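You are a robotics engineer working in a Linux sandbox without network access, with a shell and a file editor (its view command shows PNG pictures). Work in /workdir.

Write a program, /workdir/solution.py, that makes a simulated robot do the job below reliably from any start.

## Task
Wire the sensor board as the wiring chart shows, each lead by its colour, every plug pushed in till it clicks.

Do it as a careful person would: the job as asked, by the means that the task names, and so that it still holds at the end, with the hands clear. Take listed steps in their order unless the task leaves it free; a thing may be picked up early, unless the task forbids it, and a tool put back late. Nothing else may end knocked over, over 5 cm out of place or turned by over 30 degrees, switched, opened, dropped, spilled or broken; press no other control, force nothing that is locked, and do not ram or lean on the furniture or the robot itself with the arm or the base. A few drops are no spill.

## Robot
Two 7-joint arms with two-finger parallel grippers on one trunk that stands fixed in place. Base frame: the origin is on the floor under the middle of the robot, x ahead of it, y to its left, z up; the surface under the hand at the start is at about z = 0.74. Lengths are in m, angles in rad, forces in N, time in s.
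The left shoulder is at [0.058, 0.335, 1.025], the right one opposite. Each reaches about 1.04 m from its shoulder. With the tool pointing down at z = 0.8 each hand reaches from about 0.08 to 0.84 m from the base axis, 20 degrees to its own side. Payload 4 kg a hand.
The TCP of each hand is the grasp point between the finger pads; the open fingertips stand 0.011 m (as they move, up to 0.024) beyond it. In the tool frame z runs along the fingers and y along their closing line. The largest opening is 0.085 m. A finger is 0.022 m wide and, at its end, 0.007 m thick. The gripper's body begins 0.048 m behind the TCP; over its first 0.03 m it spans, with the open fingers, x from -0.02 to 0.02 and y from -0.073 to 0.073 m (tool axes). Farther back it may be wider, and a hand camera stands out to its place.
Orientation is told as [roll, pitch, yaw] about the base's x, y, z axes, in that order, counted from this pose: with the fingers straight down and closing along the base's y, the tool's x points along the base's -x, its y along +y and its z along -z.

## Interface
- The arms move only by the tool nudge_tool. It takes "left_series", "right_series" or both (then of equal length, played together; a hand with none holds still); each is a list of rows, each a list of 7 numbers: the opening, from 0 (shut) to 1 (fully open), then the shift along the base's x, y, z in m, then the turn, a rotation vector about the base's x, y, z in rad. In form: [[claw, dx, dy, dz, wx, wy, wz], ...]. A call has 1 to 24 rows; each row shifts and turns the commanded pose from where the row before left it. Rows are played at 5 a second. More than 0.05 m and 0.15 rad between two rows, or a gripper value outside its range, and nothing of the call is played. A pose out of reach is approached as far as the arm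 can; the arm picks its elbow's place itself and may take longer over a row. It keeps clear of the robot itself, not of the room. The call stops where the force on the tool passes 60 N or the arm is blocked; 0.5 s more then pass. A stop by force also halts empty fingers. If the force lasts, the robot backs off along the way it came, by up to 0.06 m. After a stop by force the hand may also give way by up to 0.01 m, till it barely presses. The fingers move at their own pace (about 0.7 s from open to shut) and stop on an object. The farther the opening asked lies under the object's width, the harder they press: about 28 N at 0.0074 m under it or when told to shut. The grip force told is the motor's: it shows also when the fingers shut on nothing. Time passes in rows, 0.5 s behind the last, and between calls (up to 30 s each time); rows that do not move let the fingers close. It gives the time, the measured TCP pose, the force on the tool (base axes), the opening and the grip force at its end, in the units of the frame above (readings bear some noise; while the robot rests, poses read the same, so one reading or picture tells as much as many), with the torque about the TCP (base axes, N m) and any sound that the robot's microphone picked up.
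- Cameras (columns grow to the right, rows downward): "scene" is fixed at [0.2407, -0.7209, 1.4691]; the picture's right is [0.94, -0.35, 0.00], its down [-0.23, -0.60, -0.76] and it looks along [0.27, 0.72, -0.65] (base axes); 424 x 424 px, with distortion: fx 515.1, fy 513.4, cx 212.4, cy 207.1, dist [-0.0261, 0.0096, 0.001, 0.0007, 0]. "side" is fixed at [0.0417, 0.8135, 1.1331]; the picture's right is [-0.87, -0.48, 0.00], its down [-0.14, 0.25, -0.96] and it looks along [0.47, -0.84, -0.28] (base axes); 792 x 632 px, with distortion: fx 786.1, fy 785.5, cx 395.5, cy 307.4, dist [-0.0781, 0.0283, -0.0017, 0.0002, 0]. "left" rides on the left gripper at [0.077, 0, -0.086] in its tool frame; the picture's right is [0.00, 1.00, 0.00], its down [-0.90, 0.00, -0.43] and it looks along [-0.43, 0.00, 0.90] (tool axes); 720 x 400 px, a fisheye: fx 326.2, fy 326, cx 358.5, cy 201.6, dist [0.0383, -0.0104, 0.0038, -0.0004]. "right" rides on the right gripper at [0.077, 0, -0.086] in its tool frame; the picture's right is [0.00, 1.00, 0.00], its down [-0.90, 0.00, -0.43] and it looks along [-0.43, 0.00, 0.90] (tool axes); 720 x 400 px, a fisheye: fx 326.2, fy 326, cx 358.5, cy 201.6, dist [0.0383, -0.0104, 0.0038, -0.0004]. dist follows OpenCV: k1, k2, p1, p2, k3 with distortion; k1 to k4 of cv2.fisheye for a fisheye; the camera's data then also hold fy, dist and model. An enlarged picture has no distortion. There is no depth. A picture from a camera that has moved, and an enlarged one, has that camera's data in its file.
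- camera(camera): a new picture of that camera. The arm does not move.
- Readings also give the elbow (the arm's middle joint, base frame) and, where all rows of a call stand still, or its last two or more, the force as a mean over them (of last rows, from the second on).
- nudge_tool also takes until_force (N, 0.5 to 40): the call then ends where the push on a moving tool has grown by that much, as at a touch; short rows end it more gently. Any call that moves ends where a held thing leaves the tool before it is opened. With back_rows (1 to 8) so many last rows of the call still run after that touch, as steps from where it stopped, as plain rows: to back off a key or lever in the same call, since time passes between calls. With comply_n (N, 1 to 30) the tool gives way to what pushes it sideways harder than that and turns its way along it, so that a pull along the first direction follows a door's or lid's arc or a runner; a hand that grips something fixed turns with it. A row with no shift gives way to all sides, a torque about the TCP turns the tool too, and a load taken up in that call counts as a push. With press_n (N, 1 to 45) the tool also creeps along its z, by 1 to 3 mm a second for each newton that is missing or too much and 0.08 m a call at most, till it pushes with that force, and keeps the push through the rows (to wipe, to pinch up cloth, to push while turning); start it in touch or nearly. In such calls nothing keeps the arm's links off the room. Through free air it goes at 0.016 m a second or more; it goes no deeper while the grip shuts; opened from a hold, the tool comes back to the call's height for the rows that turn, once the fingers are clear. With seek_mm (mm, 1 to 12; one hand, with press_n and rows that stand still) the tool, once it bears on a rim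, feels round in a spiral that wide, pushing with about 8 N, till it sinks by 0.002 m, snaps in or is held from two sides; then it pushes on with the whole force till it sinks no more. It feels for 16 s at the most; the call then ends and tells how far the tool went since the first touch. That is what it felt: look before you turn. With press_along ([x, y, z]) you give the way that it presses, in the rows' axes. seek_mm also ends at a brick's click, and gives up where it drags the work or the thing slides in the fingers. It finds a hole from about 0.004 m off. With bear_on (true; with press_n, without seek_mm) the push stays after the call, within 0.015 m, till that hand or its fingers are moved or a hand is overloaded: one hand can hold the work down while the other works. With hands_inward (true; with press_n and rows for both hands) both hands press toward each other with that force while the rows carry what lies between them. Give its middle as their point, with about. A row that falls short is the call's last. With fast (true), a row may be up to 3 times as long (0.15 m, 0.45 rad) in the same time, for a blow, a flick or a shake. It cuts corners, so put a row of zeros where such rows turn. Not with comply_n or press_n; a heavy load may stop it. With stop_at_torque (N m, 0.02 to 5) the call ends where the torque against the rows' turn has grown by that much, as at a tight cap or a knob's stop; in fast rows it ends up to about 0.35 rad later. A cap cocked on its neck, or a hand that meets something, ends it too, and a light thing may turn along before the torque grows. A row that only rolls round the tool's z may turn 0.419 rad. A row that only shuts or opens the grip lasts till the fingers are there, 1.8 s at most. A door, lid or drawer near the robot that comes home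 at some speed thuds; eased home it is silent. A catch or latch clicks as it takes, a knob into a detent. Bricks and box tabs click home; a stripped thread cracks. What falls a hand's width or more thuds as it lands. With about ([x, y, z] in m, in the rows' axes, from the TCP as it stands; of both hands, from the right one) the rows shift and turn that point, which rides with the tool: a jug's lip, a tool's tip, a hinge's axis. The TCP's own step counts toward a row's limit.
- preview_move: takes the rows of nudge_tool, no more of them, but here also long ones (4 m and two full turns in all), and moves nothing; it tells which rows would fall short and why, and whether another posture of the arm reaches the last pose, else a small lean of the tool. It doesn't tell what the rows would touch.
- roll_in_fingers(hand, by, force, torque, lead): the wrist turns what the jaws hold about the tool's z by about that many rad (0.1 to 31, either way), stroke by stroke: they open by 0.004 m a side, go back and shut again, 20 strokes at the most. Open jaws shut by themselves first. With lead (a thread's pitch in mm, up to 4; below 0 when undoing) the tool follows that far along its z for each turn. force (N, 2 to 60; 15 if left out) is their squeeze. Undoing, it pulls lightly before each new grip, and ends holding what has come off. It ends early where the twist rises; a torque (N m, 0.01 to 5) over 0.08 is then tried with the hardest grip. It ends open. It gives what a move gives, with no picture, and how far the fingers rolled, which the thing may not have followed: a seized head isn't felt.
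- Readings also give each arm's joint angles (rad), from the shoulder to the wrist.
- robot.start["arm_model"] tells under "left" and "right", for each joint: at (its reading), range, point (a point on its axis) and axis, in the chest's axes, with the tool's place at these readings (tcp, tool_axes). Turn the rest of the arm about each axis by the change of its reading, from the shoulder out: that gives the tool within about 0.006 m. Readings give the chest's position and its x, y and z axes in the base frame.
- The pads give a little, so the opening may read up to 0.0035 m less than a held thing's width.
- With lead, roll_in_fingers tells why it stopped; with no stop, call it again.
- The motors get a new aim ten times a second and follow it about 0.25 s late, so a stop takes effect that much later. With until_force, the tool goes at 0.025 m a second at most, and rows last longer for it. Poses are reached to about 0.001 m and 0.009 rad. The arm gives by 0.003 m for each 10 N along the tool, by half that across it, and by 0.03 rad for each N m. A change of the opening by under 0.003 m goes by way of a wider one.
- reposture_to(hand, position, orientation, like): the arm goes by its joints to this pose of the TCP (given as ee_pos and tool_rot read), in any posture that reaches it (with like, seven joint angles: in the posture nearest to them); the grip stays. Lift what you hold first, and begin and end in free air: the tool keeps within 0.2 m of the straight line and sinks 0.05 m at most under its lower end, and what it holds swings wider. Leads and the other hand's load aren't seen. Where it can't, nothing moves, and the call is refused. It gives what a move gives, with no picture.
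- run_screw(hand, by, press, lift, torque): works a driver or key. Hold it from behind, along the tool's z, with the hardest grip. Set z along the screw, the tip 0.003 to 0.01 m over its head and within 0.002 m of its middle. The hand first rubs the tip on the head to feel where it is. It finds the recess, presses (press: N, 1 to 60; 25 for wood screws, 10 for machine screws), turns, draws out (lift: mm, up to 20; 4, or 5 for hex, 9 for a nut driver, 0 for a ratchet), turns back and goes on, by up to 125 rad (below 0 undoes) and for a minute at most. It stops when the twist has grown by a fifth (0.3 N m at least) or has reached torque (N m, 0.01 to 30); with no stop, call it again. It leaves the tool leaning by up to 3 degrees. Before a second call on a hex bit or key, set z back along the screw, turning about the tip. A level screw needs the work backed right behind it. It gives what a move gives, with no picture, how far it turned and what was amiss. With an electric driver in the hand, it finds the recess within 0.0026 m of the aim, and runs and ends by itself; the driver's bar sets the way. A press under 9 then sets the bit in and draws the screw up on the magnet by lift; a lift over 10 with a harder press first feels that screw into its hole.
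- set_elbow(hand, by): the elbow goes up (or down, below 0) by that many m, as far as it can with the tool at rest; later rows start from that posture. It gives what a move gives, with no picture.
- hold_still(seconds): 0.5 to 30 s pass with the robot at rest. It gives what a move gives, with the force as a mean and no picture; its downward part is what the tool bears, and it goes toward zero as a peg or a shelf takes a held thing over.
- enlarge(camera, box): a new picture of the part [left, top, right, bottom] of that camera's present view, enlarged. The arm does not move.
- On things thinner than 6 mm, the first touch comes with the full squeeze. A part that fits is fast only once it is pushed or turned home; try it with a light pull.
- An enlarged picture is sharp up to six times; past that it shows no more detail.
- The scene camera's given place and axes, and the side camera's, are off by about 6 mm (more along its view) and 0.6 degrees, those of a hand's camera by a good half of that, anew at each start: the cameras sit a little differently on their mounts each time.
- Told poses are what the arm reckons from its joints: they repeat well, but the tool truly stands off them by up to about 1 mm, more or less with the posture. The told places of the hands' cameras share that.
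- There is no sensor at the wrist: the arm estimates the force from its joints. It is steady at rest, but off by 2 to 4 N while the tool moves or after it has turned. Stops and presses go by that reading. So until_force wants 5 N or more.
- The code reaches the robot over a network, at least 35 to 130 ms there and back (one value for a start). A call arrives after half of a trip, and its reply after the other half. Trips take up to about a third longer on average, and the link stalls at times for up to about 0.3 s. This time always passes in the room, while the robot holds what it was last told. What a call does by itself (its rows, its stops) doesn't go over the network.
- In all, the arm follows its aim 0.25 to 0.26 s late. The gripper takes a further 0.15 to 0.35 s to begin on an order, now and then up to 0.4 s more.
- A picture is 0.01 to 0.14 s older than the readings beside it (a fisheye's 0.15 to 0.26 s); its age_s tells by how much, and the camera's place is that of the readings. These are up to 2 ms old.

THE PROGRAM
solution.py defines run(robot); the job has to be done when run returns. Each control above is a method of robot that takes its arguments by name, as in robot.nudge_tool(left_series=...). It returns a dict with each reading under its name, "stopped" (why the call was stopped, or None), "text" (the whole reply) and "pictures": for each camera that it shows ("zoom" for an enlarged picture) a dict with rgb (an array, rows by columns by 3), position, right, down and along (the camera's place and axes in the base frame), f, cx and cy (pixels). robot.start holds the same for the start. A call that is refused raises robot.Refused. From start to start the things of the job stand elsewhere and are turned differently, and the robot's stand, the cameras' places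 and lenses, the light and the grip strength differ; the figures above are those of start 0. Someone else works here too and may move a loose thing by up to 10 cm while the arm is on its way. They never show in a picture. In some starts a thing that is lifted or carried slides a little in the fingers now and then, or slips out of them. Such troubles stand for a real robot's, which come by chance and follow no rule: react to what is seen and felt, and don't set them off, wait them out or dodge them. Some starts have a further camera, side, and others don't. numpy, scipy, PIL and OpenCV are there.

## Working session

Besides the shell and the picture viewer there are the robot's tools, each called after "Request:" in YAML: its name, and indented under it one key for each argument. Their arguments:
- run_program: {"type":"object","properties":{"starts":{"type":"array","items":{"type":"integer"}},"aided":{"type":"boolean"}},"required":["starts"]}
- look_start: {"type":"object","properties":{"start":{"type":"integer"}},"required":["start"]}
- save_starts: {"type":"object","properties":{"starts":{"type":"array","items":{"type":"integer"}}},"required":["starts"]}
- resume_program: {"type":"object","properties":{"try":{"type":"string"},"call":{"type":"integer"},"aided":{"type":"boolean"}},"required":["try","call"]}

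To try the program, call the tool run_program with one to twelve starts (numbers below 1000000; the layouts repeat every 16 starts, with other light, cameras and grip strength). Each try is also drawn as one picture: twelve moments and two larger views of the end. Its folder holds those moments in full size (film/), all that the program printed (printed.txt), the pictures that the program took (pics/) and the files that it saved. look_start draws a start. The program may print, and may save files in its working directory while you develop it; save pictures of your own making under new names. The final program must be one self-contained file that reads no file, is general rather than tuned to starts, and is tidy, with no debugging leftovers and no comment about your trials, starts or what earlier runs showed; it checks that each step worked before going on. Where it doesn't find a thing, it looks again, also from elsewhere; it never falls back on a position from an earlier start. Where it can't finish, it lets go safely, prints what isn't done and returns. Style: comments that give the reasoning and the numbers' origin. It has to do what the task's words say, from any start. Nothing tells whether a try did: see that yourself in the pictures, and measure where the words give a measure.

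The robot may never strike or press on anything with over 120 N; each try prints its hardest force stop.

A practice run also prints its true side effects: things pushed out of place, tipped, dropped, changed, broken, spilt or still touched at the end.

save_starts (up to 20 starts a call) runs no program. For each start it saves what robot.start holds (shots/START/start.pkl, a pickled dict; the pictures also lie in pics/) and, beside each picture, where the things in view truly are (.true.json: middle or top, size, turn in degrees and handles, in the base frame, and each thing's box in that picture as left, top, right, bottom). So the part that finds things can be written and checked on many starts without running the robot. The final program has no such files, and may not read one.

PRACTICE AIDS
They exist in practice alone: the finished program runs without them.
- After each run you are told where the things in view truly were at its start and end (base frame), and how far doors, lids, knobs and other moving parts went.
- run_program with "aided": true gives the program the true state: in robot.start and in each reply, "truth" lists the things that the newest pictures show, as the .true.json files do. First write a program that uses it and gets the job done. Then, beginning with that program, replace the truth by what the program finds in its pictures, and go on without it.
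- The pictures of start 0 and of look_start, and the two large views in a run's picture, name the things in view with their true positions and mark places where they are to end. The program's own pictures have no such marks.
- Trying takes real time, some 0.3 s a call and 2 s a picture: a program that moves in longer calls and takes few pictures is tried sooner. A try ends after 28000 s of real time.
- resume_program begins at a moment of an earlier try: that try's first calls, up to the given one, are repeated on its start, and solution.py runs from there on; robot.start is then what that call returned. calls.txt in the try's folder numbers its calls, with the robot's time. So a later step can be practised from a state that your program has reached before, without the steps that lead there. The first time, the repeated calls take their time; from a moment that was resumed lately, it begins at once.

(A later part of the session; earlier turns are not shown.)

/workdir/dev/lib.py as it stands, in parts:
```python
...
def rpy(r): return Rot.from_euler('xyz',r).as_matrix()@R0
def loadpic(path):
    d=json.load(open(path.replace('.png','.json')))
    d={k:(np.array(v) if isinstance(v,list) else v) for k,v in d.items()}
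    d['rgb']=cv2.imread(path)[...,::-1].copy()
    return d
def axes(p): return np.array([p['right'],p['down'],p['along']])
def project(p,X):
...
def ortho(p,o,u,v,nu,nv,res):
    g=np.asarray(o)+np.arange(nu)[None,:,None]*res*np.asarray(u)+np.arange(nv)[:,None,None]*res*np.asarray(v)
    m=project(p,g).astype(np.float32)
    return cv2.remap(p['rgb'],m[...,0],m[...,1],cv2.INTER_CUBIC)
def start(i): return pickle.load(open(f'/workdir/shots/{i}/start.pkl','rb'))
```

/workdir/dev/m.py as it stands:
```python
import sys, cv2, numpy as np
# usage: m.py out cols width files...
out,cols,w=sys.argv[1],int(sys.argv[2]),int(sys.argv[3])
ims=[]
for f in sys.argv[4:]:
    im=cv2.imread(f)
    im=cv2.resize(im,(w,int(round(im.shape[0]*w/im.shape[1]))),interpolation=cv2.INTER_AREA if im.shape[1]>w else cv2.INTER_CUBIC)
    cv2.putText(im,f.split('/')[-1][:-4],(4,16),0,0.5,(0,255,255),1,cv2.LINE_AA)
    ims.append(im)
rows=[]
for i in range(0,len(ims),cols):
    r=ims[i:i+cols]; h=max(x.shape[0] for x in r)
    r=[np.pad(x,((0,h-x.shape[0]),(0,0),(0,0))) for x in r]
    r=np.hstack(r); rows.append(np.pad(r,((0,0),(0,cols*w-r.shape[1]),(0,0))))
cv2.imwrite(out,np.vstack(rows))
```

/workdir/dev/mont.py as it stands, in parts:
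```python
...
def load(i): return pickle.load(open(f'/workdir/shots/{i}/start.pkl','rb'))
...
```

View /workdir/tmp/a.png

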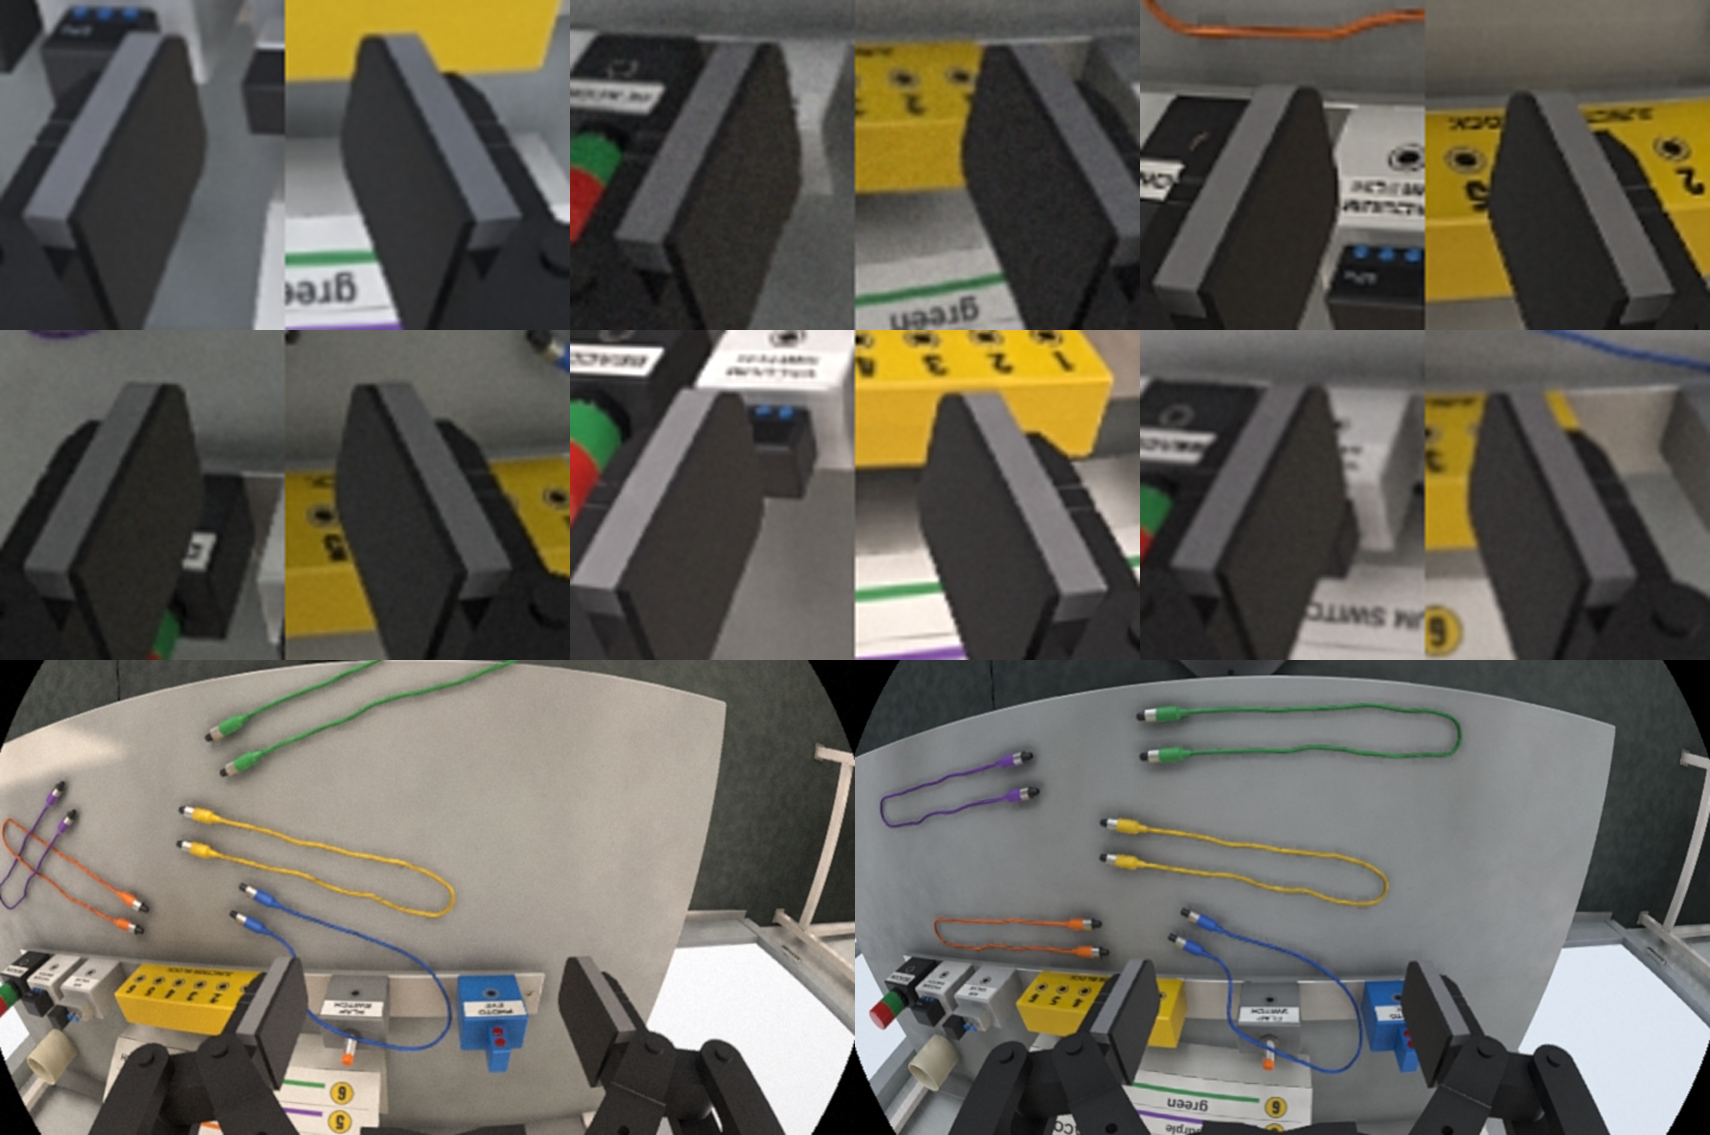

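```bash
cd /workdir; cat > tmp/fing.py <<'E'
import sys,os; sys.path.insert(0,'dev')
from lib import *
from scipy.optimize import minimize
from scipy.ndimage import map_coordinates
def segs(o,m):
    a,b1,b2,z0,z1,af=m
    P=[];Q=[]
    for s in (1,-1):
        h=o/2
        for p0,p1,br,n in (((a,h+b1,z0+.002),(a,h+b1,z1-.004),(0,1,0),12),((a,h+b2,z0+.002),(a,h+b2,z0+.022),(0,-1,0),10),
                         ((a,h+b1+.001,z0),(a,h+b2-.001,z0),(0,0,1),5),((-af,h,-.02),(-af,h,z1-.005),(-1,0,0),10),((-.007,h,z1),(.007,h,z1),(0,0,1),8)):
            pts=np.linspace(p0,p1,n)*[1,s,1]; P.append(pts); Q.append(np.tile(np.array(br)*[1,s,1],(n,1)))
    return np.vstack(P),np.vstack(Q)
class C:
    def __init__(s,i,h):
        st=start(i); s.p=st['pictures'][h]; s.o=st[h+'_opening']; s.t=np.array(st[h+'_ee_pos']); s.R=rpy(st[h+'_tool_rot'])
        g=np.log(s.p['rgb'].astype(np.float32).mean(2)+8)
        s.g=[cv2.GaussianBlur(g,(0,0),k) for k in (1.8,0.7)]
    def score(s,off,m,lv,parts=False):
        P,Q=segs(s.o,m); off=np.asarray(off)
        uv=project(s.p,s.t+(P-off[...,None,:])@s.R.T)
        u0=project(s.p,s.t+P@s.R.T); u1=project(s.p,s.t+(P+Q*1e-4)@s.R.T); T=np.roll(u0,-1,0)-u0; T2=u0-np.roll(u0,1,0)
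        T=np.where((np.linalg.norm(T,axis=1)<np.linalg.norm(T2,axis=1))[:,None],T,T2)
        n=np.c_[-T[:,1],T[:,0]]; n/=np.linalg.norm(n,axis=1)[:,None]; n*=np.sign(((u1-u0)*n).sum(1))[:,None]
        f=lambda w: map_coordinates(s.g[lv],[w[...,1],w[...,0]],order=1,mode='nearest')
        d=f(uv+n)-f(uv-n)
        return np.tanh(d/0.4).mean(-1)
m=np.array([.011,.0015,.0072,-.0265,.011,.011])
Cs=[C(i,h) for i in sorted(map(int,os.listdir('shots'))) for h in ('left','right')]
G=np.stack(np.meshgrid(*[np.arange(-.012,.0121,.001)]*3,indexing='ij'),-1).reshape(-1,3)
offs=[]
for it in range(4):
    new=[]
    for k,c in enumerate(Cs):
        o=G[c.score(G,m,0).argmax()] if it in(0,2) else offs[k]
        r=minimize(lambda x:-c.score(x/1000,m,1),o*1000,method='Nelder-Mead',options=dict(initial_simplex=o*1000+np.vstack([np.zeros(3),np.eye(3)*.6]),xatol=.02,fatol=1e-4))
        new.append(np.r_[r.x/1000,-r.fun])
    new=np.array(new); offs=new[:,:3]
    print('mean',offs.mean(0).round(4),'sd',offs.std(0).round(4),'score',np.percentile(new[:,3],[0,10,50,100]).round(3))
    free=[1,2,3,5]
    def tot(x):
        mm=m.copy(); mm[free]=x/1000
        return -np.mean([c.score(o,mm,1) for c,o in zip(Cs[::3],offs[::3])])
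    r=minimize(tot,m[free]*1000,method='Nelder-Mead',options=dict(initial_simplex=m[free]*1000+np.vstack([np.zeros(4),np.eye(4)*.5]),xatol=.02,fatol=1e-4)); m[free]=r.x/1000
    print(m.round(5),r.fun)
for k in (0,1):
    c=Cs[k]; print('cam axes offs',(axes(c.p)@c.R@offs[k]).round(4))
ims=[]
for k in np.argsort(new[:,3])[[0,1,2,3,30,60]]:
    c=Cs[k]; im=cv2.resize(c.p['rgb'],None,fx=3,fy=3,interpolation=cv2.INTER_CUBIC)
    for u in project(c.p,c.t+(segs(c.o,m)[0]-offs[k])@c.R.T): cv2.circle(im,tuple(((u+.5)*3-.5).round().astype(int).tolist()),1,(255,0,0),-1)
    ims.append(np.hstack([im[705:1035,555:840],im[705:1035,1320:1605]]))
cv2.imwrite('tmp/a.png',np.vstack([np.hstack(ims[:3]),np.hstack(ims[3:])])[...,::-1])
E
time python3 tmp/fing.py
```

```text
mean [ 0.0001  0.0002 -0.0002] sd [0.0025 0.002  0.0042] score [0.69  0.742 0.802 0.869]
[ 0.011    0.00157  0.00693 -0.02641  0.011    0.01045] -0.8114471435546875
mean [ 0.0001  0.0002 -0.0001] sd [0.0025 0.002  0.0042] score [0.703 0.765 0.827 0.901]
[ 0.011    0.00154  0.0069  -0.02634  0.011    0.01046] -0.8133790493011475
mean [0.0001 0.0002 0.    ] sd [0.0025 0.002  0.0042] score [0.703 0.766 0.828 0.901]
[ 0.011    0.00153  0.00689 -0.02628  0.011    0.01049] -0.8142479062080383
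mean [0.0001 0.0002 0.0001] sd [0.0025 0.002  0.0042] score [0.703 0.767 0.828 0.902]
[ 0.011    0.00152  0.00687 -0.02625  0.011    0.01051] -0.8148040175437927
cam axes offs [-0.0034 -0.0016 -0.0057]
cam axes offs [ 0.0005  0.0012 -0.0056]
real	0m38.521s
user	0m34.490s
sys	0m3.476s
```

View /workdir/tmp/a.png

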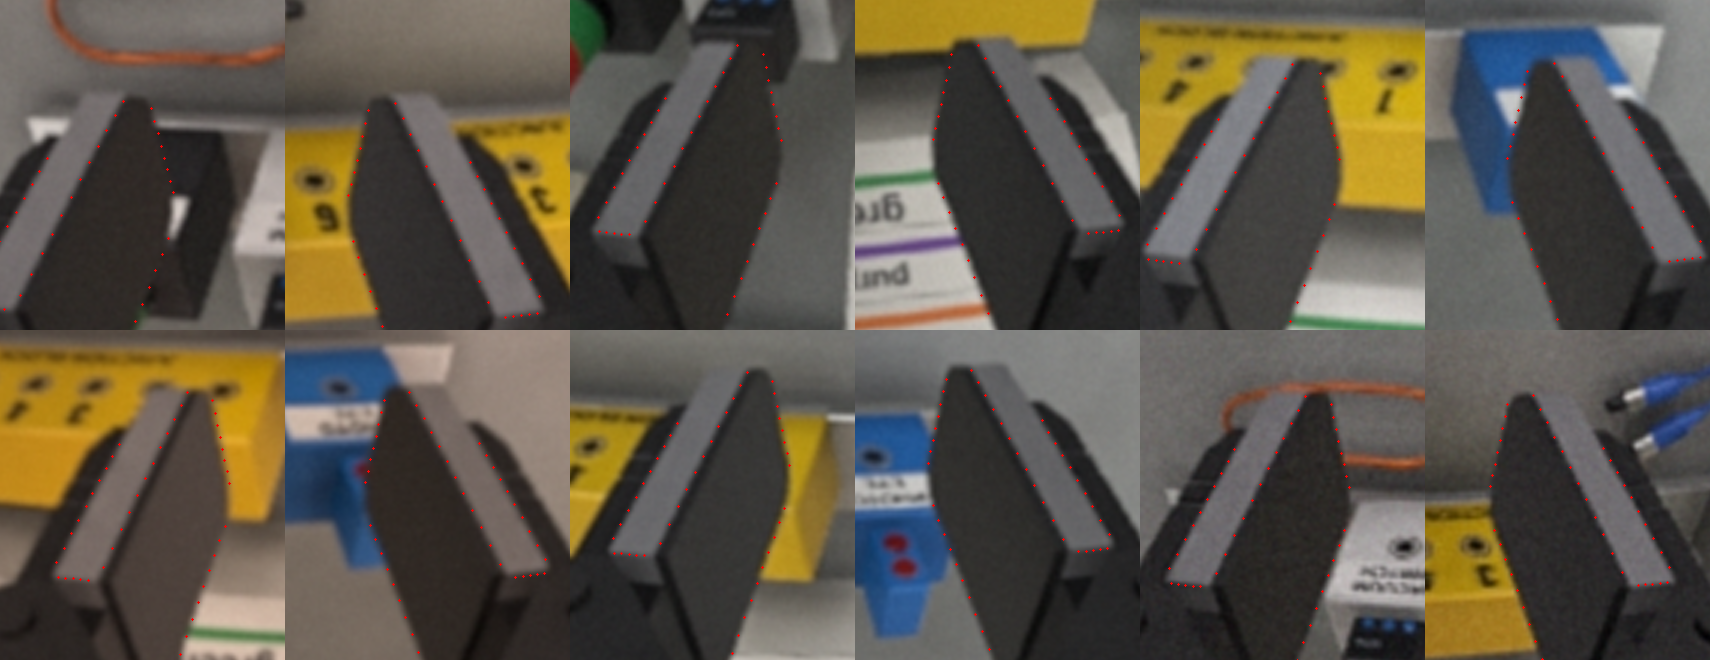

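```bash
cd /workdir
cat > tmp/t.py <<'E'
import sys,os; sys.path.insert(0,'dev')
from lib import *
D={}
gs=[]
for i in sorted(map(int,os.listdir('shots'))):
  s=start(i)
  for h in ('left','right'):
    p=s['pictures'][h]; im=p['rgb'].astype(np.float32)
    t=im[20:200,120:600].reshape(-1,3); sat=1-t.min(1)/(t.max(1)+1); t=t[(sat<0.3)&(t.max(1)>60)]
    g=np.median(t,0); gs.append(g)
    w=im/g; hsv=cv2.cvtColor(w.astype(np.float32),cv2.COLOR_RGB2HSV)
    for T in json.load(open(f'shots/{i}/pics/000_{h}.true.json'))['things']:
        if 'plug' not in T['name']: continue
        u=project(p,T['centre']).round().astype(int)
        if not(100<u[0]<620 and 15<u[1]<235): continue
        q=hsv[u[1]-12:u[1]+13,u[0]-12:u[0]+13].reshape(-1,3); ch=q[:,1]*q[:,2]; q=q[np.argsort(-ch)[:50]]
        D.setdefault(T['name'],[]).append(np.median(q,0))
gs=np.array(gs); print(np.percentile(gs.mean(1),[0,50,100]),np.percentile(gs[:,0]/gs[:,2],[0,50,100]))
for k,v in D.items(): print(k,len(v),np.percentile(np.array(v),[0,5,50,95,100],axis=0).T.round(2).tolist())
E
python3 tmp/t.py
```

```text
[101.33333588 132.5        172.66667175] [0.89999998 1.06759399 1.28205132]
yellow plug 144 [[44.31, 45.33, 46.36, 47.38, 48.36], [0.68, 0.72, 0.77, 0.81, 0.83], [1.35, 1.38, 1.52, 1.65, 1.76]]
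blue plug 123 [[220.68, 221.34, 222.42, 223.12, 223.62], [0.56, 0.6, 0.63, 0.68, 0.7], [1.07, 1.11, 1.24, 1.39, 1.5]]
orange plug 118 [[18.74, 20.06, 21.61, 22.92, 23.71], [0.64, 0.69, 0.76, 0.81, 0.83], [1.27, 1.32, 1.47, 1.61, 1.65]]
green plug 117 [[43.74, 45.99, 132.33, 134.54, 135.32], [0.41, 0.43, 0.48, 0.64, 0.71], [0.84, 0.92, 1.03, 1.29, 1.38]]
purple plug 116 [[266.53, 267.1, 268.52, 270.46, 271.76], [0.43, 0.46, 0.51, 0.54, 0.55], [0.89, 0.96, 1.14, 1.3, 1.38]]
```

```bash
cd /workdir; mkdir -p src; cat > tmp/t.py <<'E'
import sys,os; sys.path.insert(0,'dev')
from lib import *
p=loadpic('runs/002_start0/pics/011_zoom.png'); p['position']=p['position']+np.array([-0.0034,-0.0016,-0.0057])@axes(p)
a=np.radians(-160+90-37.5+0); 
for a in [np.radians(-105.2)]:
    d=np.array([np.cos(a),np.sin(a),0]); c=np.array([0.4117,0.175,0.7478]); w=c-p['position']; l=np.cross(w,d); l/=np.linalg.norm(l)
    im=ortho(p,c+0.035*d-0.0125*l,-d,l,1500,500,0.00005).copy()
    for i in range(0,1500,20): cv2.line(im,(i,0),(i,20 if i%100 else 45),(255,0,0),1)
    for i in range(10,500,20): cv2.line(im,(0,i),(20 if (i-50)%100 else 45,i),(255,0,0),1)
    print(w@d/np.linalg.norm(w))
cv2.imwrite('tmp/a.png',im[...,::-1])
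E
python3 tmp/t.py
```

```text
-0.07908917838267152
```

View /workdir/tmp/a.png

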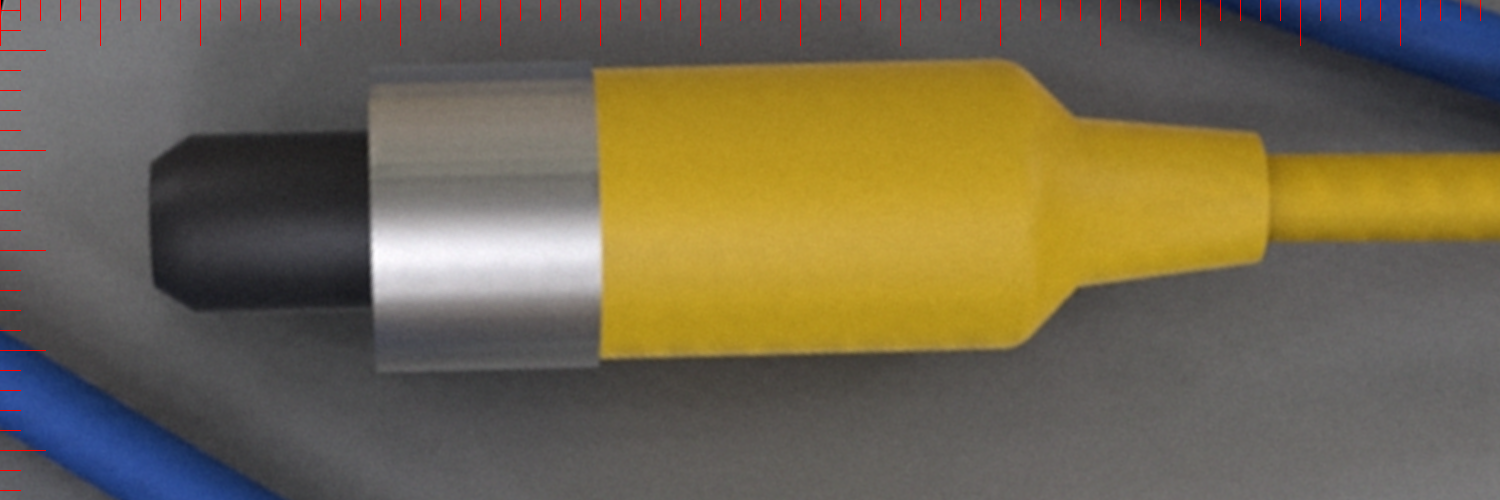

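```bash
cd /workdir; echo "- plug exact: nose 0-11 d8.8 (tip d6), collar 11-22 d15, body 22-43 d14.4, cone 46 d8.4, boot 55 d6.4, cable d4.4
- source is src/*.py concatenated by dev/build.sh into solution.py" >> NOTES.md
cat > src/a_head.py <<'E'
"""Wire the sensor board as its chart shows.

The program calibrates both hand cameras on the robot's own finger pads, finds
the sockets, reads the chart and the device labels, and then plugs in one lead
after the other. Each plug is gripped from above, measured in the fingers, set
before its socket and pushed in until it clicks. Lengths are in m, angles in
rad, forces in N; all places are in the base frame unless a comment says else.
"""
from collections import namedtuple

import cv2
import numpy as np
from scipy import ndimage
from scipy.optimize import least_squares, linear_sum_assignment, minimize
from scipy.spatial.transform import Rotation

HANDS = ("left", "right")
SIDE = {"left": 1.0, "right": -1.0}
UP = np.array([0.0, 0.0, 1.0])

# The robot, from its description.
TABLE_Z = 0.74
MAX_OPENING = 0.085
TOOL_DOWN = np.diag([-1.0, 1.0, -1.0])
CAMERA_IN_TOOL = np.array([0.077, 0.0, -0.086])
FINGER_HALF_WIDTH = 0.011
FINGER_THICKNESS = 0.007

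# The parts, measured in enlarged pictures. A plug, counted from its tip: black
# nose to 11 mm, steel collar to 22 mm, then the coloured body and its boot.
NOSE_LENGTH = 0.011
PLUG_RADIUS = 0.0075
CABLE_RADIUS = 0.0022
PLUG_PROFILE = ((0.022, 0.0072), (0.043, 0.0072), (0.046, 0.0042), (0.055, 0.0032))
PLUG_LENGTH = PLUG_PROFILE[-1][0]
LYING_Z = TABLE_Z + PLUG_RADIUS
# All sockets lie in one upright plane, 50 mm over the table.
SOCKET_Z = TABLE_Z + 0.05
PORT_PITCH = 0.034
PORT_COUNT = 6
BLOCK_HUE = 47.0

Plug = namedtuple("Plug", "tip axis score")


class Setback(Exception):
    """A step did not work; the job can go on after a new look."""


class GiveUp(Exception):
    """The job cannot go on."""


def unit(v):
    v = np.asarray(v, float)
    return v / np.linalg.norm(v, axis=-1, keepdims=True)


def heading(yaw, pitch=0.0):
    return np.array([np.cos(yaw) * np.cos(pitch), np.sin(yaw) * np.cos(pitch), np.sin(pitch)])


def yaw_of(v):
    return float(np.arctan2(v[1], v[0]))


def wrap(angle):
    return (angle + np.pi) % (2 * np.pi) - np.pi


def frame(axis):
    """Rows: the axis, the level direction to its left, and the one above it."""
    left = unit(np.cross(UP, axis))
    return np.array([axis, left, np.cross(axis, left)])


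def grid(*ranges):
    return np.stack(np.meshgrid(*ranges, indexing="ij"), -1).reshape(-1, len(ranges))


def disc(diameter):
    return cv2.getStructuringElement(cv2.MORPH_ELLIPSE, (diameter | 1, diameter | 1))


def blobs(mask, least_area):
    """The (column, row) pixels of each connected patch, the largest first."""
    count, labels, stats, _ = cv2.connectedComponentsWithStats(mask.astype(np.uint8))
    large = [i for i in range(1, count) if stats[i, cv2.CC_STAT_AREA] >= least_area]
    large.sort(key=lambda i: -stats[i, cv2.CC_STAT_AREA])
    return [np.argwhere(labels == i)[:, ::-1].astype(float) for i in large]

E
cat > src/b_view.py <<'E'

# ---------------------------------------------------------------- pictures

class View:
    """A hand camera's picture, white-balanced so that the table reads about 1."""

    def __init__(self, picture, grey, shift=(0.0, 0.0, 0.0)):
        self.picture = picture
        self.origin = np.asarray(picture["position"], float) + shift
        self.axes = np.array([picture[k] for k in ("right", "down", "along")], float)
        self.focal = np.array([picture["f"], picture.get("fy", picture["f"])])
        self.centre = np.array([picture["cx"], picture["cy"]])
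        self.fisheye = picture.get("model") == "fisheye"
        rgb = cv2.GaussianBlur(picture["rgb"].astype(np.float32), (0, 0), 0.6)
        rgb /= np.asarray(grey, np.float32)
        self.light = rgb.mean(2)
        self.value = rgb.max(2)
        self.hue = cv2.cvtColor(rgb, cv2.COLOR_RGB2HSV)[..., 0]
        # The added 0.1 keeps the grain of dark pixels from passing for colour.
        self.saturation = (self.value - rgb.min(2)) / (self.value + 0.1)

    def _stretch(self, angle):
        return 1 + sum(k * angle ** (2 * i + 2) for i, k in enumerate(self.picture["dist"]))

    def project(self, points):
        c = (np.asarray(points) - self.origin) @ self.axes.T
        if self.fisheye:
            r = np.maximum(np.hypot(c[..., 0], c[..., 1]), 1e-9)
            angle = np.arctan2(r, c[..., 2])
            scale = angle * self._stretch(np.minimum(angle, 1.5)) / r
        else:
            scale = 1 / np.maximum(c[..., 2], 1e-4)
        return c[..., :2] * scale[..., None] * self.focal + self.centre

    def rays(self, pixels):
        q = (np.asarray(pixels, float) - self.centre) / self.focal
        depth = np.ones(q.shape[:-1])
        if self.fisheye:
            r = np.maximum(np.linalg.norm(q, axis=-1), 1e-9)
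            angle = r
            for _ in range(6):
                angle = r / self._stretch(angle)
            q, depth = q * (np.sin(angle) / r)[..., None], np.cos(angle)
        return unit(np.concatenate([q, depth[..., None]], -1)) @ self.axes

    def on_plane(self, pixels, point, normal):
        rays = self.rays(pixels)
        return self.origin + rays * ((point - self.origin) @ normal / (rays @ normal))[..., None]

    def sample(self, image, points, outside=0.0):
        return sample_pixels(image, self.project(points), outside)

    def tint(self, hue):
        """Saturation where the hue is this one. The nearest two hues of the
        leads, orange and yellow, lie 25 degrees apart; the gate shuts half way."""
        apart = np.abs((self.hue - hue + 180) % 360 - 180)
        return self.saturation * np.clip((14 - apart) / 4, 0, 1)

    def mask(self, hue):
        """0 to 1: greys stay under a saturation of 0.15, the leads reach 0.45 or more."""
        return np.clip((self.tint(hue) - 0.15) / 0.2, 0, 1)


def sample_pixels(image, pixels, outside=0.0):
    return ndimage.map_coordinates(image, [pixels[..., 1], pixels[..., 0]], order=1, cval=outside)


def sheet(corner, across, down, width, height, step):
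    """Points of a flat sheet, as rows by columns by 3, for a rectified picture."""
    columns = np.arange(0, width, step)[None, :, None] * across
    rows = np.arange(0, height, step)[:, None, None] * down
    return corner + columns + rows


def table_grey(picture):
    """The table fills the upper middle of the picture when the hand points down."""
    rgb = picture["rgb"]
    height, width = rgb.shape[:2]
    pixels = rgb[height // 20:height // 2, width // 6:-width // 6].reshape(-1, 3).astype(float)
    plain = (pixels.min(1) > 0.7 * pixels.max(1)) & (pixels.max(1) > 50)
    return np.median(pixels[plain] if plain.any() else pixels, 0)


def pad_edges(opening):
    """Edges of the open pads in the tool frame: points, their direction and the
    way to the brighter side. A pad is 22 by 37.5 mm and ends 11 mm beyond the
    TCP; its light back plate lies 1.5 to 6.9 mm behind the gripping face."""
    y = opening / 2
    edges = (((0.011, y + 0.0015, -0.0243), (0.011, y + 0.0015, 0.007), (0, 1, 0), 12),
             ((0.011, y + 0.0069, -0.0243), (0.011, y + 0.0069, -0.004), (0, -1, 0), 10),
             ((0.011, y + 0.0025, -0.0263), (0.011, y + 0.0059, -0.0263), (0, 0, 1), 5),
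             ((-0.0105, y, -0.02), (-0.0105, y, 0.006), (-1, 0, 0), 10),
             ((-0.007, y, 0.011), (0.007, y, 0.011), (0, 0, 1), 8))
    one = np.array([(p, unit(np.subtract(b, a)), bright)
                    for a, b, bright, count in edges for p in np.linspace(a, b, count)])
    return np.concatenate([one, one * [1, -1, 1]]).transpose(1, 0, 2)


def camera_offset(view, tcp, rot, opening):
    """How far the camera truly sits from its told place (tool frame), and the
    fit's quality, 0 to 1. The told place is off by several mm, which is more
    than a socket forgives; the pads in the picture show by how much."""
    points, along, bright = pad_edges(opening)
    base, ahead, aside = (view.project(tcp + p @ rot.T)
                          for p in (points, points + 1e-4 * along, points + 1e-4 * bright))
    normal = unit((ahead - base)[:, ::-1] * [-1, 1])
    normal *= np.sign(np.sum(normal * (aside - base), 1))[:, None]
    sharp = np.log(view.light + 0.06)

    def contrast(offset_mm, image):
        pixels = view.project(tcp + (points - offset_mm[..., None, :] / 1000) @ rot.T)
        step = sample_pixels(image, pixels + normal) - sample_pixels(image, pixels - normal)
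        return np.tanh(step / 0.4).mean(-1)

    # The search spans four times the stated error; blurring widens its basin.
    coarse = grid(np.arange(-10, 11.0), np.arange(-10, 11.0), np.arange(-16, 17.0))
    blurred = cv2.GaussianBlur(sharp, (0, 0), 1.7)
    best = coarse[np.argmax(contrast(coarse, blurred))]
    simplex = best + np.vstack([np.zeros(3), 0.6 * np.eye(3)])
    fit = minimize(lambda mm: -contrast(mm, sharp), best, method="Nelder-Mead",
                   options={"initial_simplex": simplex, "xatol": 0.02, "fatol": 1e-4})
    return fit.x / 1000, -fit.fun

E
cat > src/c_board.py <<'E'

# ---------------------------------------------------------------- the board

class Board:
    """The plane of the sockets: its middle on the block, and the way in."""

    def __init__(self, middle, yaw):
        self.middle = np.array([middle[0], middle[1], SOCKET_Z])
        self.yaw = yaw
        self.inward, self.left, _ = frame(heading(yaw))

    def point(self, front, left, z):
        return self.middle - front * self.inward + left * self.left + (z - SOCKET_Z) * UP

    def front(self, points):
        return (self.middle - points) @ self.inward

    def leftward(self, points):
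        return (points - self.middle) @ self.left

    @classmethod
    def through(cls, sockets, middle):
        slope, at = np.polyfit(sockets[:, 1], sockets[:, 0], 1)
        return cls([at + slope * middle[1], middle[1]], float(np.arctan(-slope)))


def find_block(view):
    """Rough middle of the junction block, the one large yellow thing (210 mm
    long), or None. Rectified at 70 mm over the table, the mean of its height."""
    step = 0.003
    points = sheet(np.array([0.3, -0.6, TABLE_Z + 0.07]), [1, 0, 0], [0, 1, 0], 0.7, 1.2, step)
    yellow = (view.sample(view.mask(BLOCK_HUE), points) > 0.5).astype(np.uint8)
    yellow = cv2.morphologyEx(cv2.morphologyEx(yellow, cv2.MORPH_CLOSE, disc(3)), cv2.MORPH_OPEN, disc(9))
    patches = blobs(yellow, 0.004 / step ** 2)
    if not patches:
        return None
    column, row = patches[0].mean(0).round().astype(int)
    return points[row, column]


def roundness(image, step):
    """For each pixel, the share of the variation within 10.5 mm that depends on
    the radius alone. A socket is a hole in a printed ring, so it scores near 1
    on a face of any colour, also black on black."""
    reach = int(0.0105 / step)
    radius = np.hypot(*np.mgrid[-reach:reach + 1, -reach:reach + 1])
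    width = max(1.0, 0.0008 / step)
    inside = (radius <= reach).astype(np.float32)
    total, count = cv2.filter2D(image, -1, inside), inside.sum()
    spread = cv2.filter2D(image * image, -1, inside) - total ** 2 / count
    explained = -total ** 2 / count
    for low in np.arange(0, reach, width):
        ring = inside * ((radius >= low) & (radius < low + width))
        explained += cv2.filter2D(image, -1, ring) ** 2 / ring.sum()
    # The floor, a contrast of 6 %, keeps grain on a plain face from scoring.
    return explained / (spread + count * 0.06 ** 2)


def find_sockets(view, board, around, half_width, half_height):
    """Sockets in a window of the board's plane, as (point, score), best first."""
    step, rim = 0.0005, 0.011
    corner = around + (half_width + rim) * board.left + (half_height + rim) * UP
    points = sheet(corner, -board.left, -UP, 2 * (half_width + rim), 2 * (half_height + rim), step)
    face = np.log(view.sample(view.value, points, 1.0) + 0.1).astype(np.float32)
    score = roundness(face, step)
    # The hole is darker than what lies round it.
    score[cv2.blur(face, (9, 9)) > cv2.blur(face, (37, 37))] = 0
    peaks = (score == ndimage.maximum_filter(score, 31)) & (score > 0.55)
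    edge = int(rim / step)
    found = []
    for row, column in np.argwhere(peaks[edge:-edge, edge:-edge]) + edge:
        lines = (score[row, column - 1:column + 2], score[row - 1:row + 2, column])
        right, down = ((a - c) / (2 * (a - 2 * b + c) - 1e-9) for a, b, c in lines)
        found.append((points[row, column] - step * (right * board.left + down * UP), score[row, column]))
    return sorted(found, key=lambda f: -f[1])


def sockets_in_view(view, board, left, half_width, half_height):
    """Sockets seen from above; their known height gives their depth."""
    found = find_sockets(view, board, board.point(0, left, SOCKET_Z), half_width, half_height)
    return [view.on_plane(view.project(point), SOCKET_Z * UP, UP) for point, _ in found]


def pick_ports(points):
    """Six of the points that stand in a row at the ports' pitch, left to right."""
    points = np.array(points).reshape(-1, 3)
    for first in points:
        for last in points[points[:, 1] < first[1]]:
            if abs(np.linalg.norm(last - first) / (PORT_COUNT - 1) - PORT_PITCH) < 0.0015:
                apart = np.linalg.norm(np.linspace(first, last, PORT_COUNT)[:, None] - points, axis=2)
                if apart.min(1).max() < 0.003:
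                    return points[apart.argmin(1)]
    return None


# ---------------------------------------------------------------- reading

def runs_of(flags):
    edges = np.flatnonzero(np.diff(np.r_[0, flags.astype(int), 0]))
    return list(zip(edges[::2], edges[1::2]))


def ink_of(view, points):
    """Black print on white paper in a rectified patch, 0 to 1. A lead that
    hangs before the print is coloured, and so is left out."""
    value = view.sample(view.value, points, 1.0)
    ink = np.clip((0.8 - value / np.percentile(value, 85)) / 0.4, 0, 1)
    return ink * (view.sample(view.saturation, points) < 0.3)


def word_picture(ink):
    """The lines of print set in a row, in a fixed size, ready for correlation.
    Chart and labels use one typeface, so names are compared without spelling them."""
    lines = [ink[a:b] for a, b in runs_of((ink > 0.5).sum(1) >= 0.04 * ink.shape[1])]
    tallest = max((len(line) for line in lines), default=0)
    parts = []
    for line in (line for line in lines if len(line) > max(0.6 * tallest, 5)):
        columns = np.flatnonzero((line > 0.5).sum(0) >= 2)
        if len(columns) > 5:
            line = line[:, columns[0]:columns[-1] + 1].astype(np.float32)
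            # A space between words is about 0.45 of the letters' height.
            parts += [cv2.resize(line, (max(1, round(line.shape[1] * 20 / len(line))), 20)), np.zeros((20, 9))]
    if not parts:
        return None
    word = cv2.resize(np.hstack(parts[:-1]), (160, 20), interpolation=cv2.INTER_AREA)
    word = cv2.GaussianBlur(word, (0, 0), 2.0, sigmaY=1.2)
    return unit((word - word.mean()).ravel())


def read_label(view, board, socket):
    """A device's label is 66 mm wide and spans 13 to 38 mm over its socket."""
    corner = socket + 0.031 * board.left + 0.0365 * UP
    return word_picture(ink_of(view, sheet(corner, -board.left, -UP, 0.062, 0.0225, 0.00025)))


def read_chart(view, board):
    """The chart's rows as (port index, hue, name picture), or None. A row is a
    yellow disc with the port's number, counted from the top, a bar in the
    lead's colour and the device's name; a port that stays free has no bar."""
    # The chart leans back by about 30 degrees behind the block. This plane is
    # only a guess that sets the print upright; the rows give the exact frame.
    step = 0.0006
    down = -(np.cos(0.52) * UP + np.sin(0.52) * board.inward)
    points = sheet(board.point(-0.25, 0.4, TABLE_Z + 0.19) - 0.24 * down, -board.left, down, 0.8, 0.44, step)
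    saturation, hue = view.sample(view.saturation, points), view.hue
    discs, bars = [], []
    for patch in blobs(saturation > 0.28, 0.0002 / step ** 2):
        _, sides, _ = cv2.minAreaRect(patch.astype(np.float32))
        short, long = np.sort(sides) * step
        if 0.02 < short and long < min(1.4 * short, 0.05):
            discs.append((patch.min(0) + patch.max(0)) / 2)
        elif 0.1 < long < 0.22 and short < 0.016 and len(patch) * step ** 2 > 0.6 * short * long:
            bars.append(patch)
    # The discs stand in one column; anything else that is round stands off it.
    discs = [d for d in discs if sum(abs(d[0] - e[0]) < 0.025 / step for e in discs) >= PORT_COUNT]
    if len(discs) != PORT_COUNT:
        return None
    discs = np.array(sorted(discs, key=lambda d: d[1]))
    pitch = (discs[-1] - discs[0]) / (PORT_COUNT - 1)

    def place(pixel):
        return points[0, 0] + step * (pixel[..., :1] * -board.left + pixel[..., 1:] * down)

    rows = []
    for patch in bars:
        middle = patch.mean(0)
        along = np.linalg.svd(patch - middle, full_matrices=False)[2][0]
        along *= np.sign(along[0])
        off_line = np.abs((discs - middle) @ [-along[1], along[0]])
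        if off_line.min() > 0.3 * np.linalg.norm(pitch):
            continue
        half = np.percentile((patch - middle) @ along, 99.5)
        pixels = view.project(place(patch)).round().astype(int)
        turn = np.exp(1j * np.radians(hue[pixels[:, 1], pixels[:, 0]])).mean()
        # The name fills the last column, which is about as wide as a bar is long.
        cell = (middle + np.linspace(1.04, 2.88, 400)[None, :, None] * half * along
                + np.linspace(-0.45, 0.3, 70)[:, None, None] * pitch)
        rows.append((int(off_line.argmin()), np.degrees(np.angle(turn)) % 360,
                     word_picture(ink_of(view, place(cell)))))
    if not rows or any(name is None for _, _, name in rows) or len({r[0] for r in rows}) < len(rows):
        return None
    return sorted(rows, key=lambda r: r[0])


def match_names(names, labels):
    """For each name the index of its label, or None if any pair is in doubt."""
    if len(labels) != len(names):
        return None
    likeness = np.array(names) @ np.array(labels).T
    rows, columns = linear_sum_assignment(-likeness)
    # Equal words correlate by 0.7 or more, different ones by under 0.45. One
    # label may be partly covered; it is then the one that is left over.
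    return list(columns) if np.sum(likeness[rows, columns] < 0.55) <= 1 else None

E
cat > src/d_plug.py <<'E'

# ---------------------------------------------------------------- plugs

def plug_template():
    """Patches of a lying plug as (distance from the tip, sideways) and their
    weights: body, boot, then collar and flanks, which lack the colour."""
    patches = ((np.linspace(0.026, 0.041, 6), (-0.005, -0.002, 0.002, 0.005), 0.6),
               (np.linspace(0.046, 0.062, 6), (-0.001, 0.001), 0.25),
               (np.linspace(0.012, 0.018, 3), (-0.004, 0, 0.004), -0.3),
               (np.linspace(0.026, 0.041, 4), (-0.0115, 0.0115), -0.25),
               (np.linspace(0.051, 0.058, 3), (-0.0075, 0.0075), -0.15))
    points = [grid(along, across) for along, across, _ in patches]
    return np.vstack(points), np.concatenate([np.full(len(p), w / len(p)) for p, (_, _, w) in zip(points, patches)])


def find_plugs(view, hue, area, z=LYING_Z):
    """Loose plugs of one colour on the rectified area (1 mm a pixel), best first.
    The body is three times as thick as the cable; the dark nose gives the sense."""
    area = area + (z - area[0, 0, 2]) * UP
    mask = view.mask(hue)
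    thick = cv2.filter2D(view.sample(mask, area), -1, disc(13) / disc(13).sum())
    peaks = np.argwhere((thick == ndimage.maximum_filter(thick, 13)) & (thick > 0.55))
    peaks = sorted(peaks, key=lambda p: -thick[tuple(p)])
    template, weights = plug_template()
    nose = grid(np.linspace(0.002, 0.008, 4), (-0.002, 0, 0.002))
    dark = np.clip((0.7 - view.value) / 0.25, 0, 1) * (1 - mask)
    poses = grid(np.radians(np.arange(0, 360, 6)), np.arange(0.024, 0.043, 0.002), np.arange(-0.003, 0.0031, 0.0015))
    axis = np.c_[np.cos(poses[:, 0]), np.sin(poses[:, 0]), np.zeros(len(poses))]
    left = np.cross(UP, axis)
    found, tried = [], []
    for peak in peaks:
        middle = area[tuple(peak)]
        if len(tried) == 12 or any(np.linalg.norm(middle - t) < 0.008 for t in tried):
            continue
        tried.append(middle)
        tips = middle + poses[:, 1:2] * axis + poses[:, 2:] * left

        def seen(image, patch):
            return view.sample(image, tips[:, None] - patch[:, :1] * axis[:, None] + patch[:, 1:] * left[:, None])

        score = seen(mask, template) @ weights + 0.3 * seen(dark, nose).mean(1)
        best = score.argmax()
        found.append(Plug(tips[best], axis[best], score[best] / 1.15))
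    plugs = []
    for plug in sorted(found, key=lambda p: -p.score):
        if plug.score > 0.62 and all(np.linalg.norm(body_of(plug) - body_of(p)) > 0.012 for p in plugs):
            plugs.append(plug)
    return plugs


def body_of(plug):
    return plug.tip - 0.033 * plug.axis


def outline(view, tip, axis):
    """The coloured part's outline as this camera sees it: points in the plug's
    frame, and their outward normals in the picture."""
    turn = np.linspace(0, 2 * np.pi, 48, endpoint=False)
    stations = PLUG_PROFILE + ((PLUG_LENGTH, CABLE_RADIUS + 0.0008), (0.07, CABLE_RADIUS + 0.0008))
    rings = [np.c_[np.full(48, -s), r * np.cos(turn), r * np.sin(turn)] for s, r in stations]
    pieces = []
    for ring_pair in list(zip(rings[:3], rings[1:4])) + [rings[4:]]:
        local = np.vstack(ring_pair)
        pixels = view.project(tip + local @ frame(axis)).astype(np.float32)
        hull = cv2.convexHull(pixels, returnPoints=False).ravel()
        pieces.append((local[hull], pixels[hull]))
    points, normals = [], []
    for index, (local, pixels) in enumerate(pieces[:3]):
        others = [p for i, (_, p) in enumerate(pieces) if i != index]
        for a in range(len(local)):
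            edge = pixels[a] - pixels[a - 1]
            normal = np.array([edge[1], -edge[0]]) / max(np.linalg.norm(edge), 1e-6)
            normal *= np.sign(normal @ (pixels[a] - pixels.mean(0)))
            count = max(1, round(np.linalg.norm(local[a] - local[a - 1]) / 0.001))
            for share in (np.arange(count) + 0.5) / count:
                beyond = tuple(map(float, pixels[a - 1] + share * edge + 0.3 * normal))
                if all(cv2.pointPolygonTest(other, beyond, False) < 0 for other in others):
                    points.append(local[a - 1] + share * (local[a] - local[a - 1]))
                    normals.append(normal)
    return np.array(points), np.array(normals)


def fit_plug(view, hue, guess, slack, search=0.004):
    """The pose whose outline meets the colour's edges in an enlarged picture
    taken from behind. slack is the guess's doubt: along, sideways, up, yaw and
    pitch. The apparent width gives the depth. The score is the share of the
    outline that found its edge."""
    tint = cv2.GaussianBlur(view.tint(hue), (0, 0), 1.0)
    axes, middle = frame(guess.axis), body_of(guess)
    per_metre = view.focal[0] / np.linalg.norm(middle - view.origin)

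    def pose(x):
        axis = heading(x[3], x[4]) @ axes
        return middle + x[:3] @ axes + 0.033 * axis, axis

    def seen(x, local):
        tip, axis = pose(x)
        return view.project(tip + local @ frame(axis))

    x, score = np.zeros(5), 0.0
    for reach in (search, 0.6 * search, 0.0015, 0.001, 0.0007):
        local, normals = outline(view, *pose(x))
        pixels = seen(x, local)
        steps = np.linspace(-1, 1, 41) * reach * per_metre
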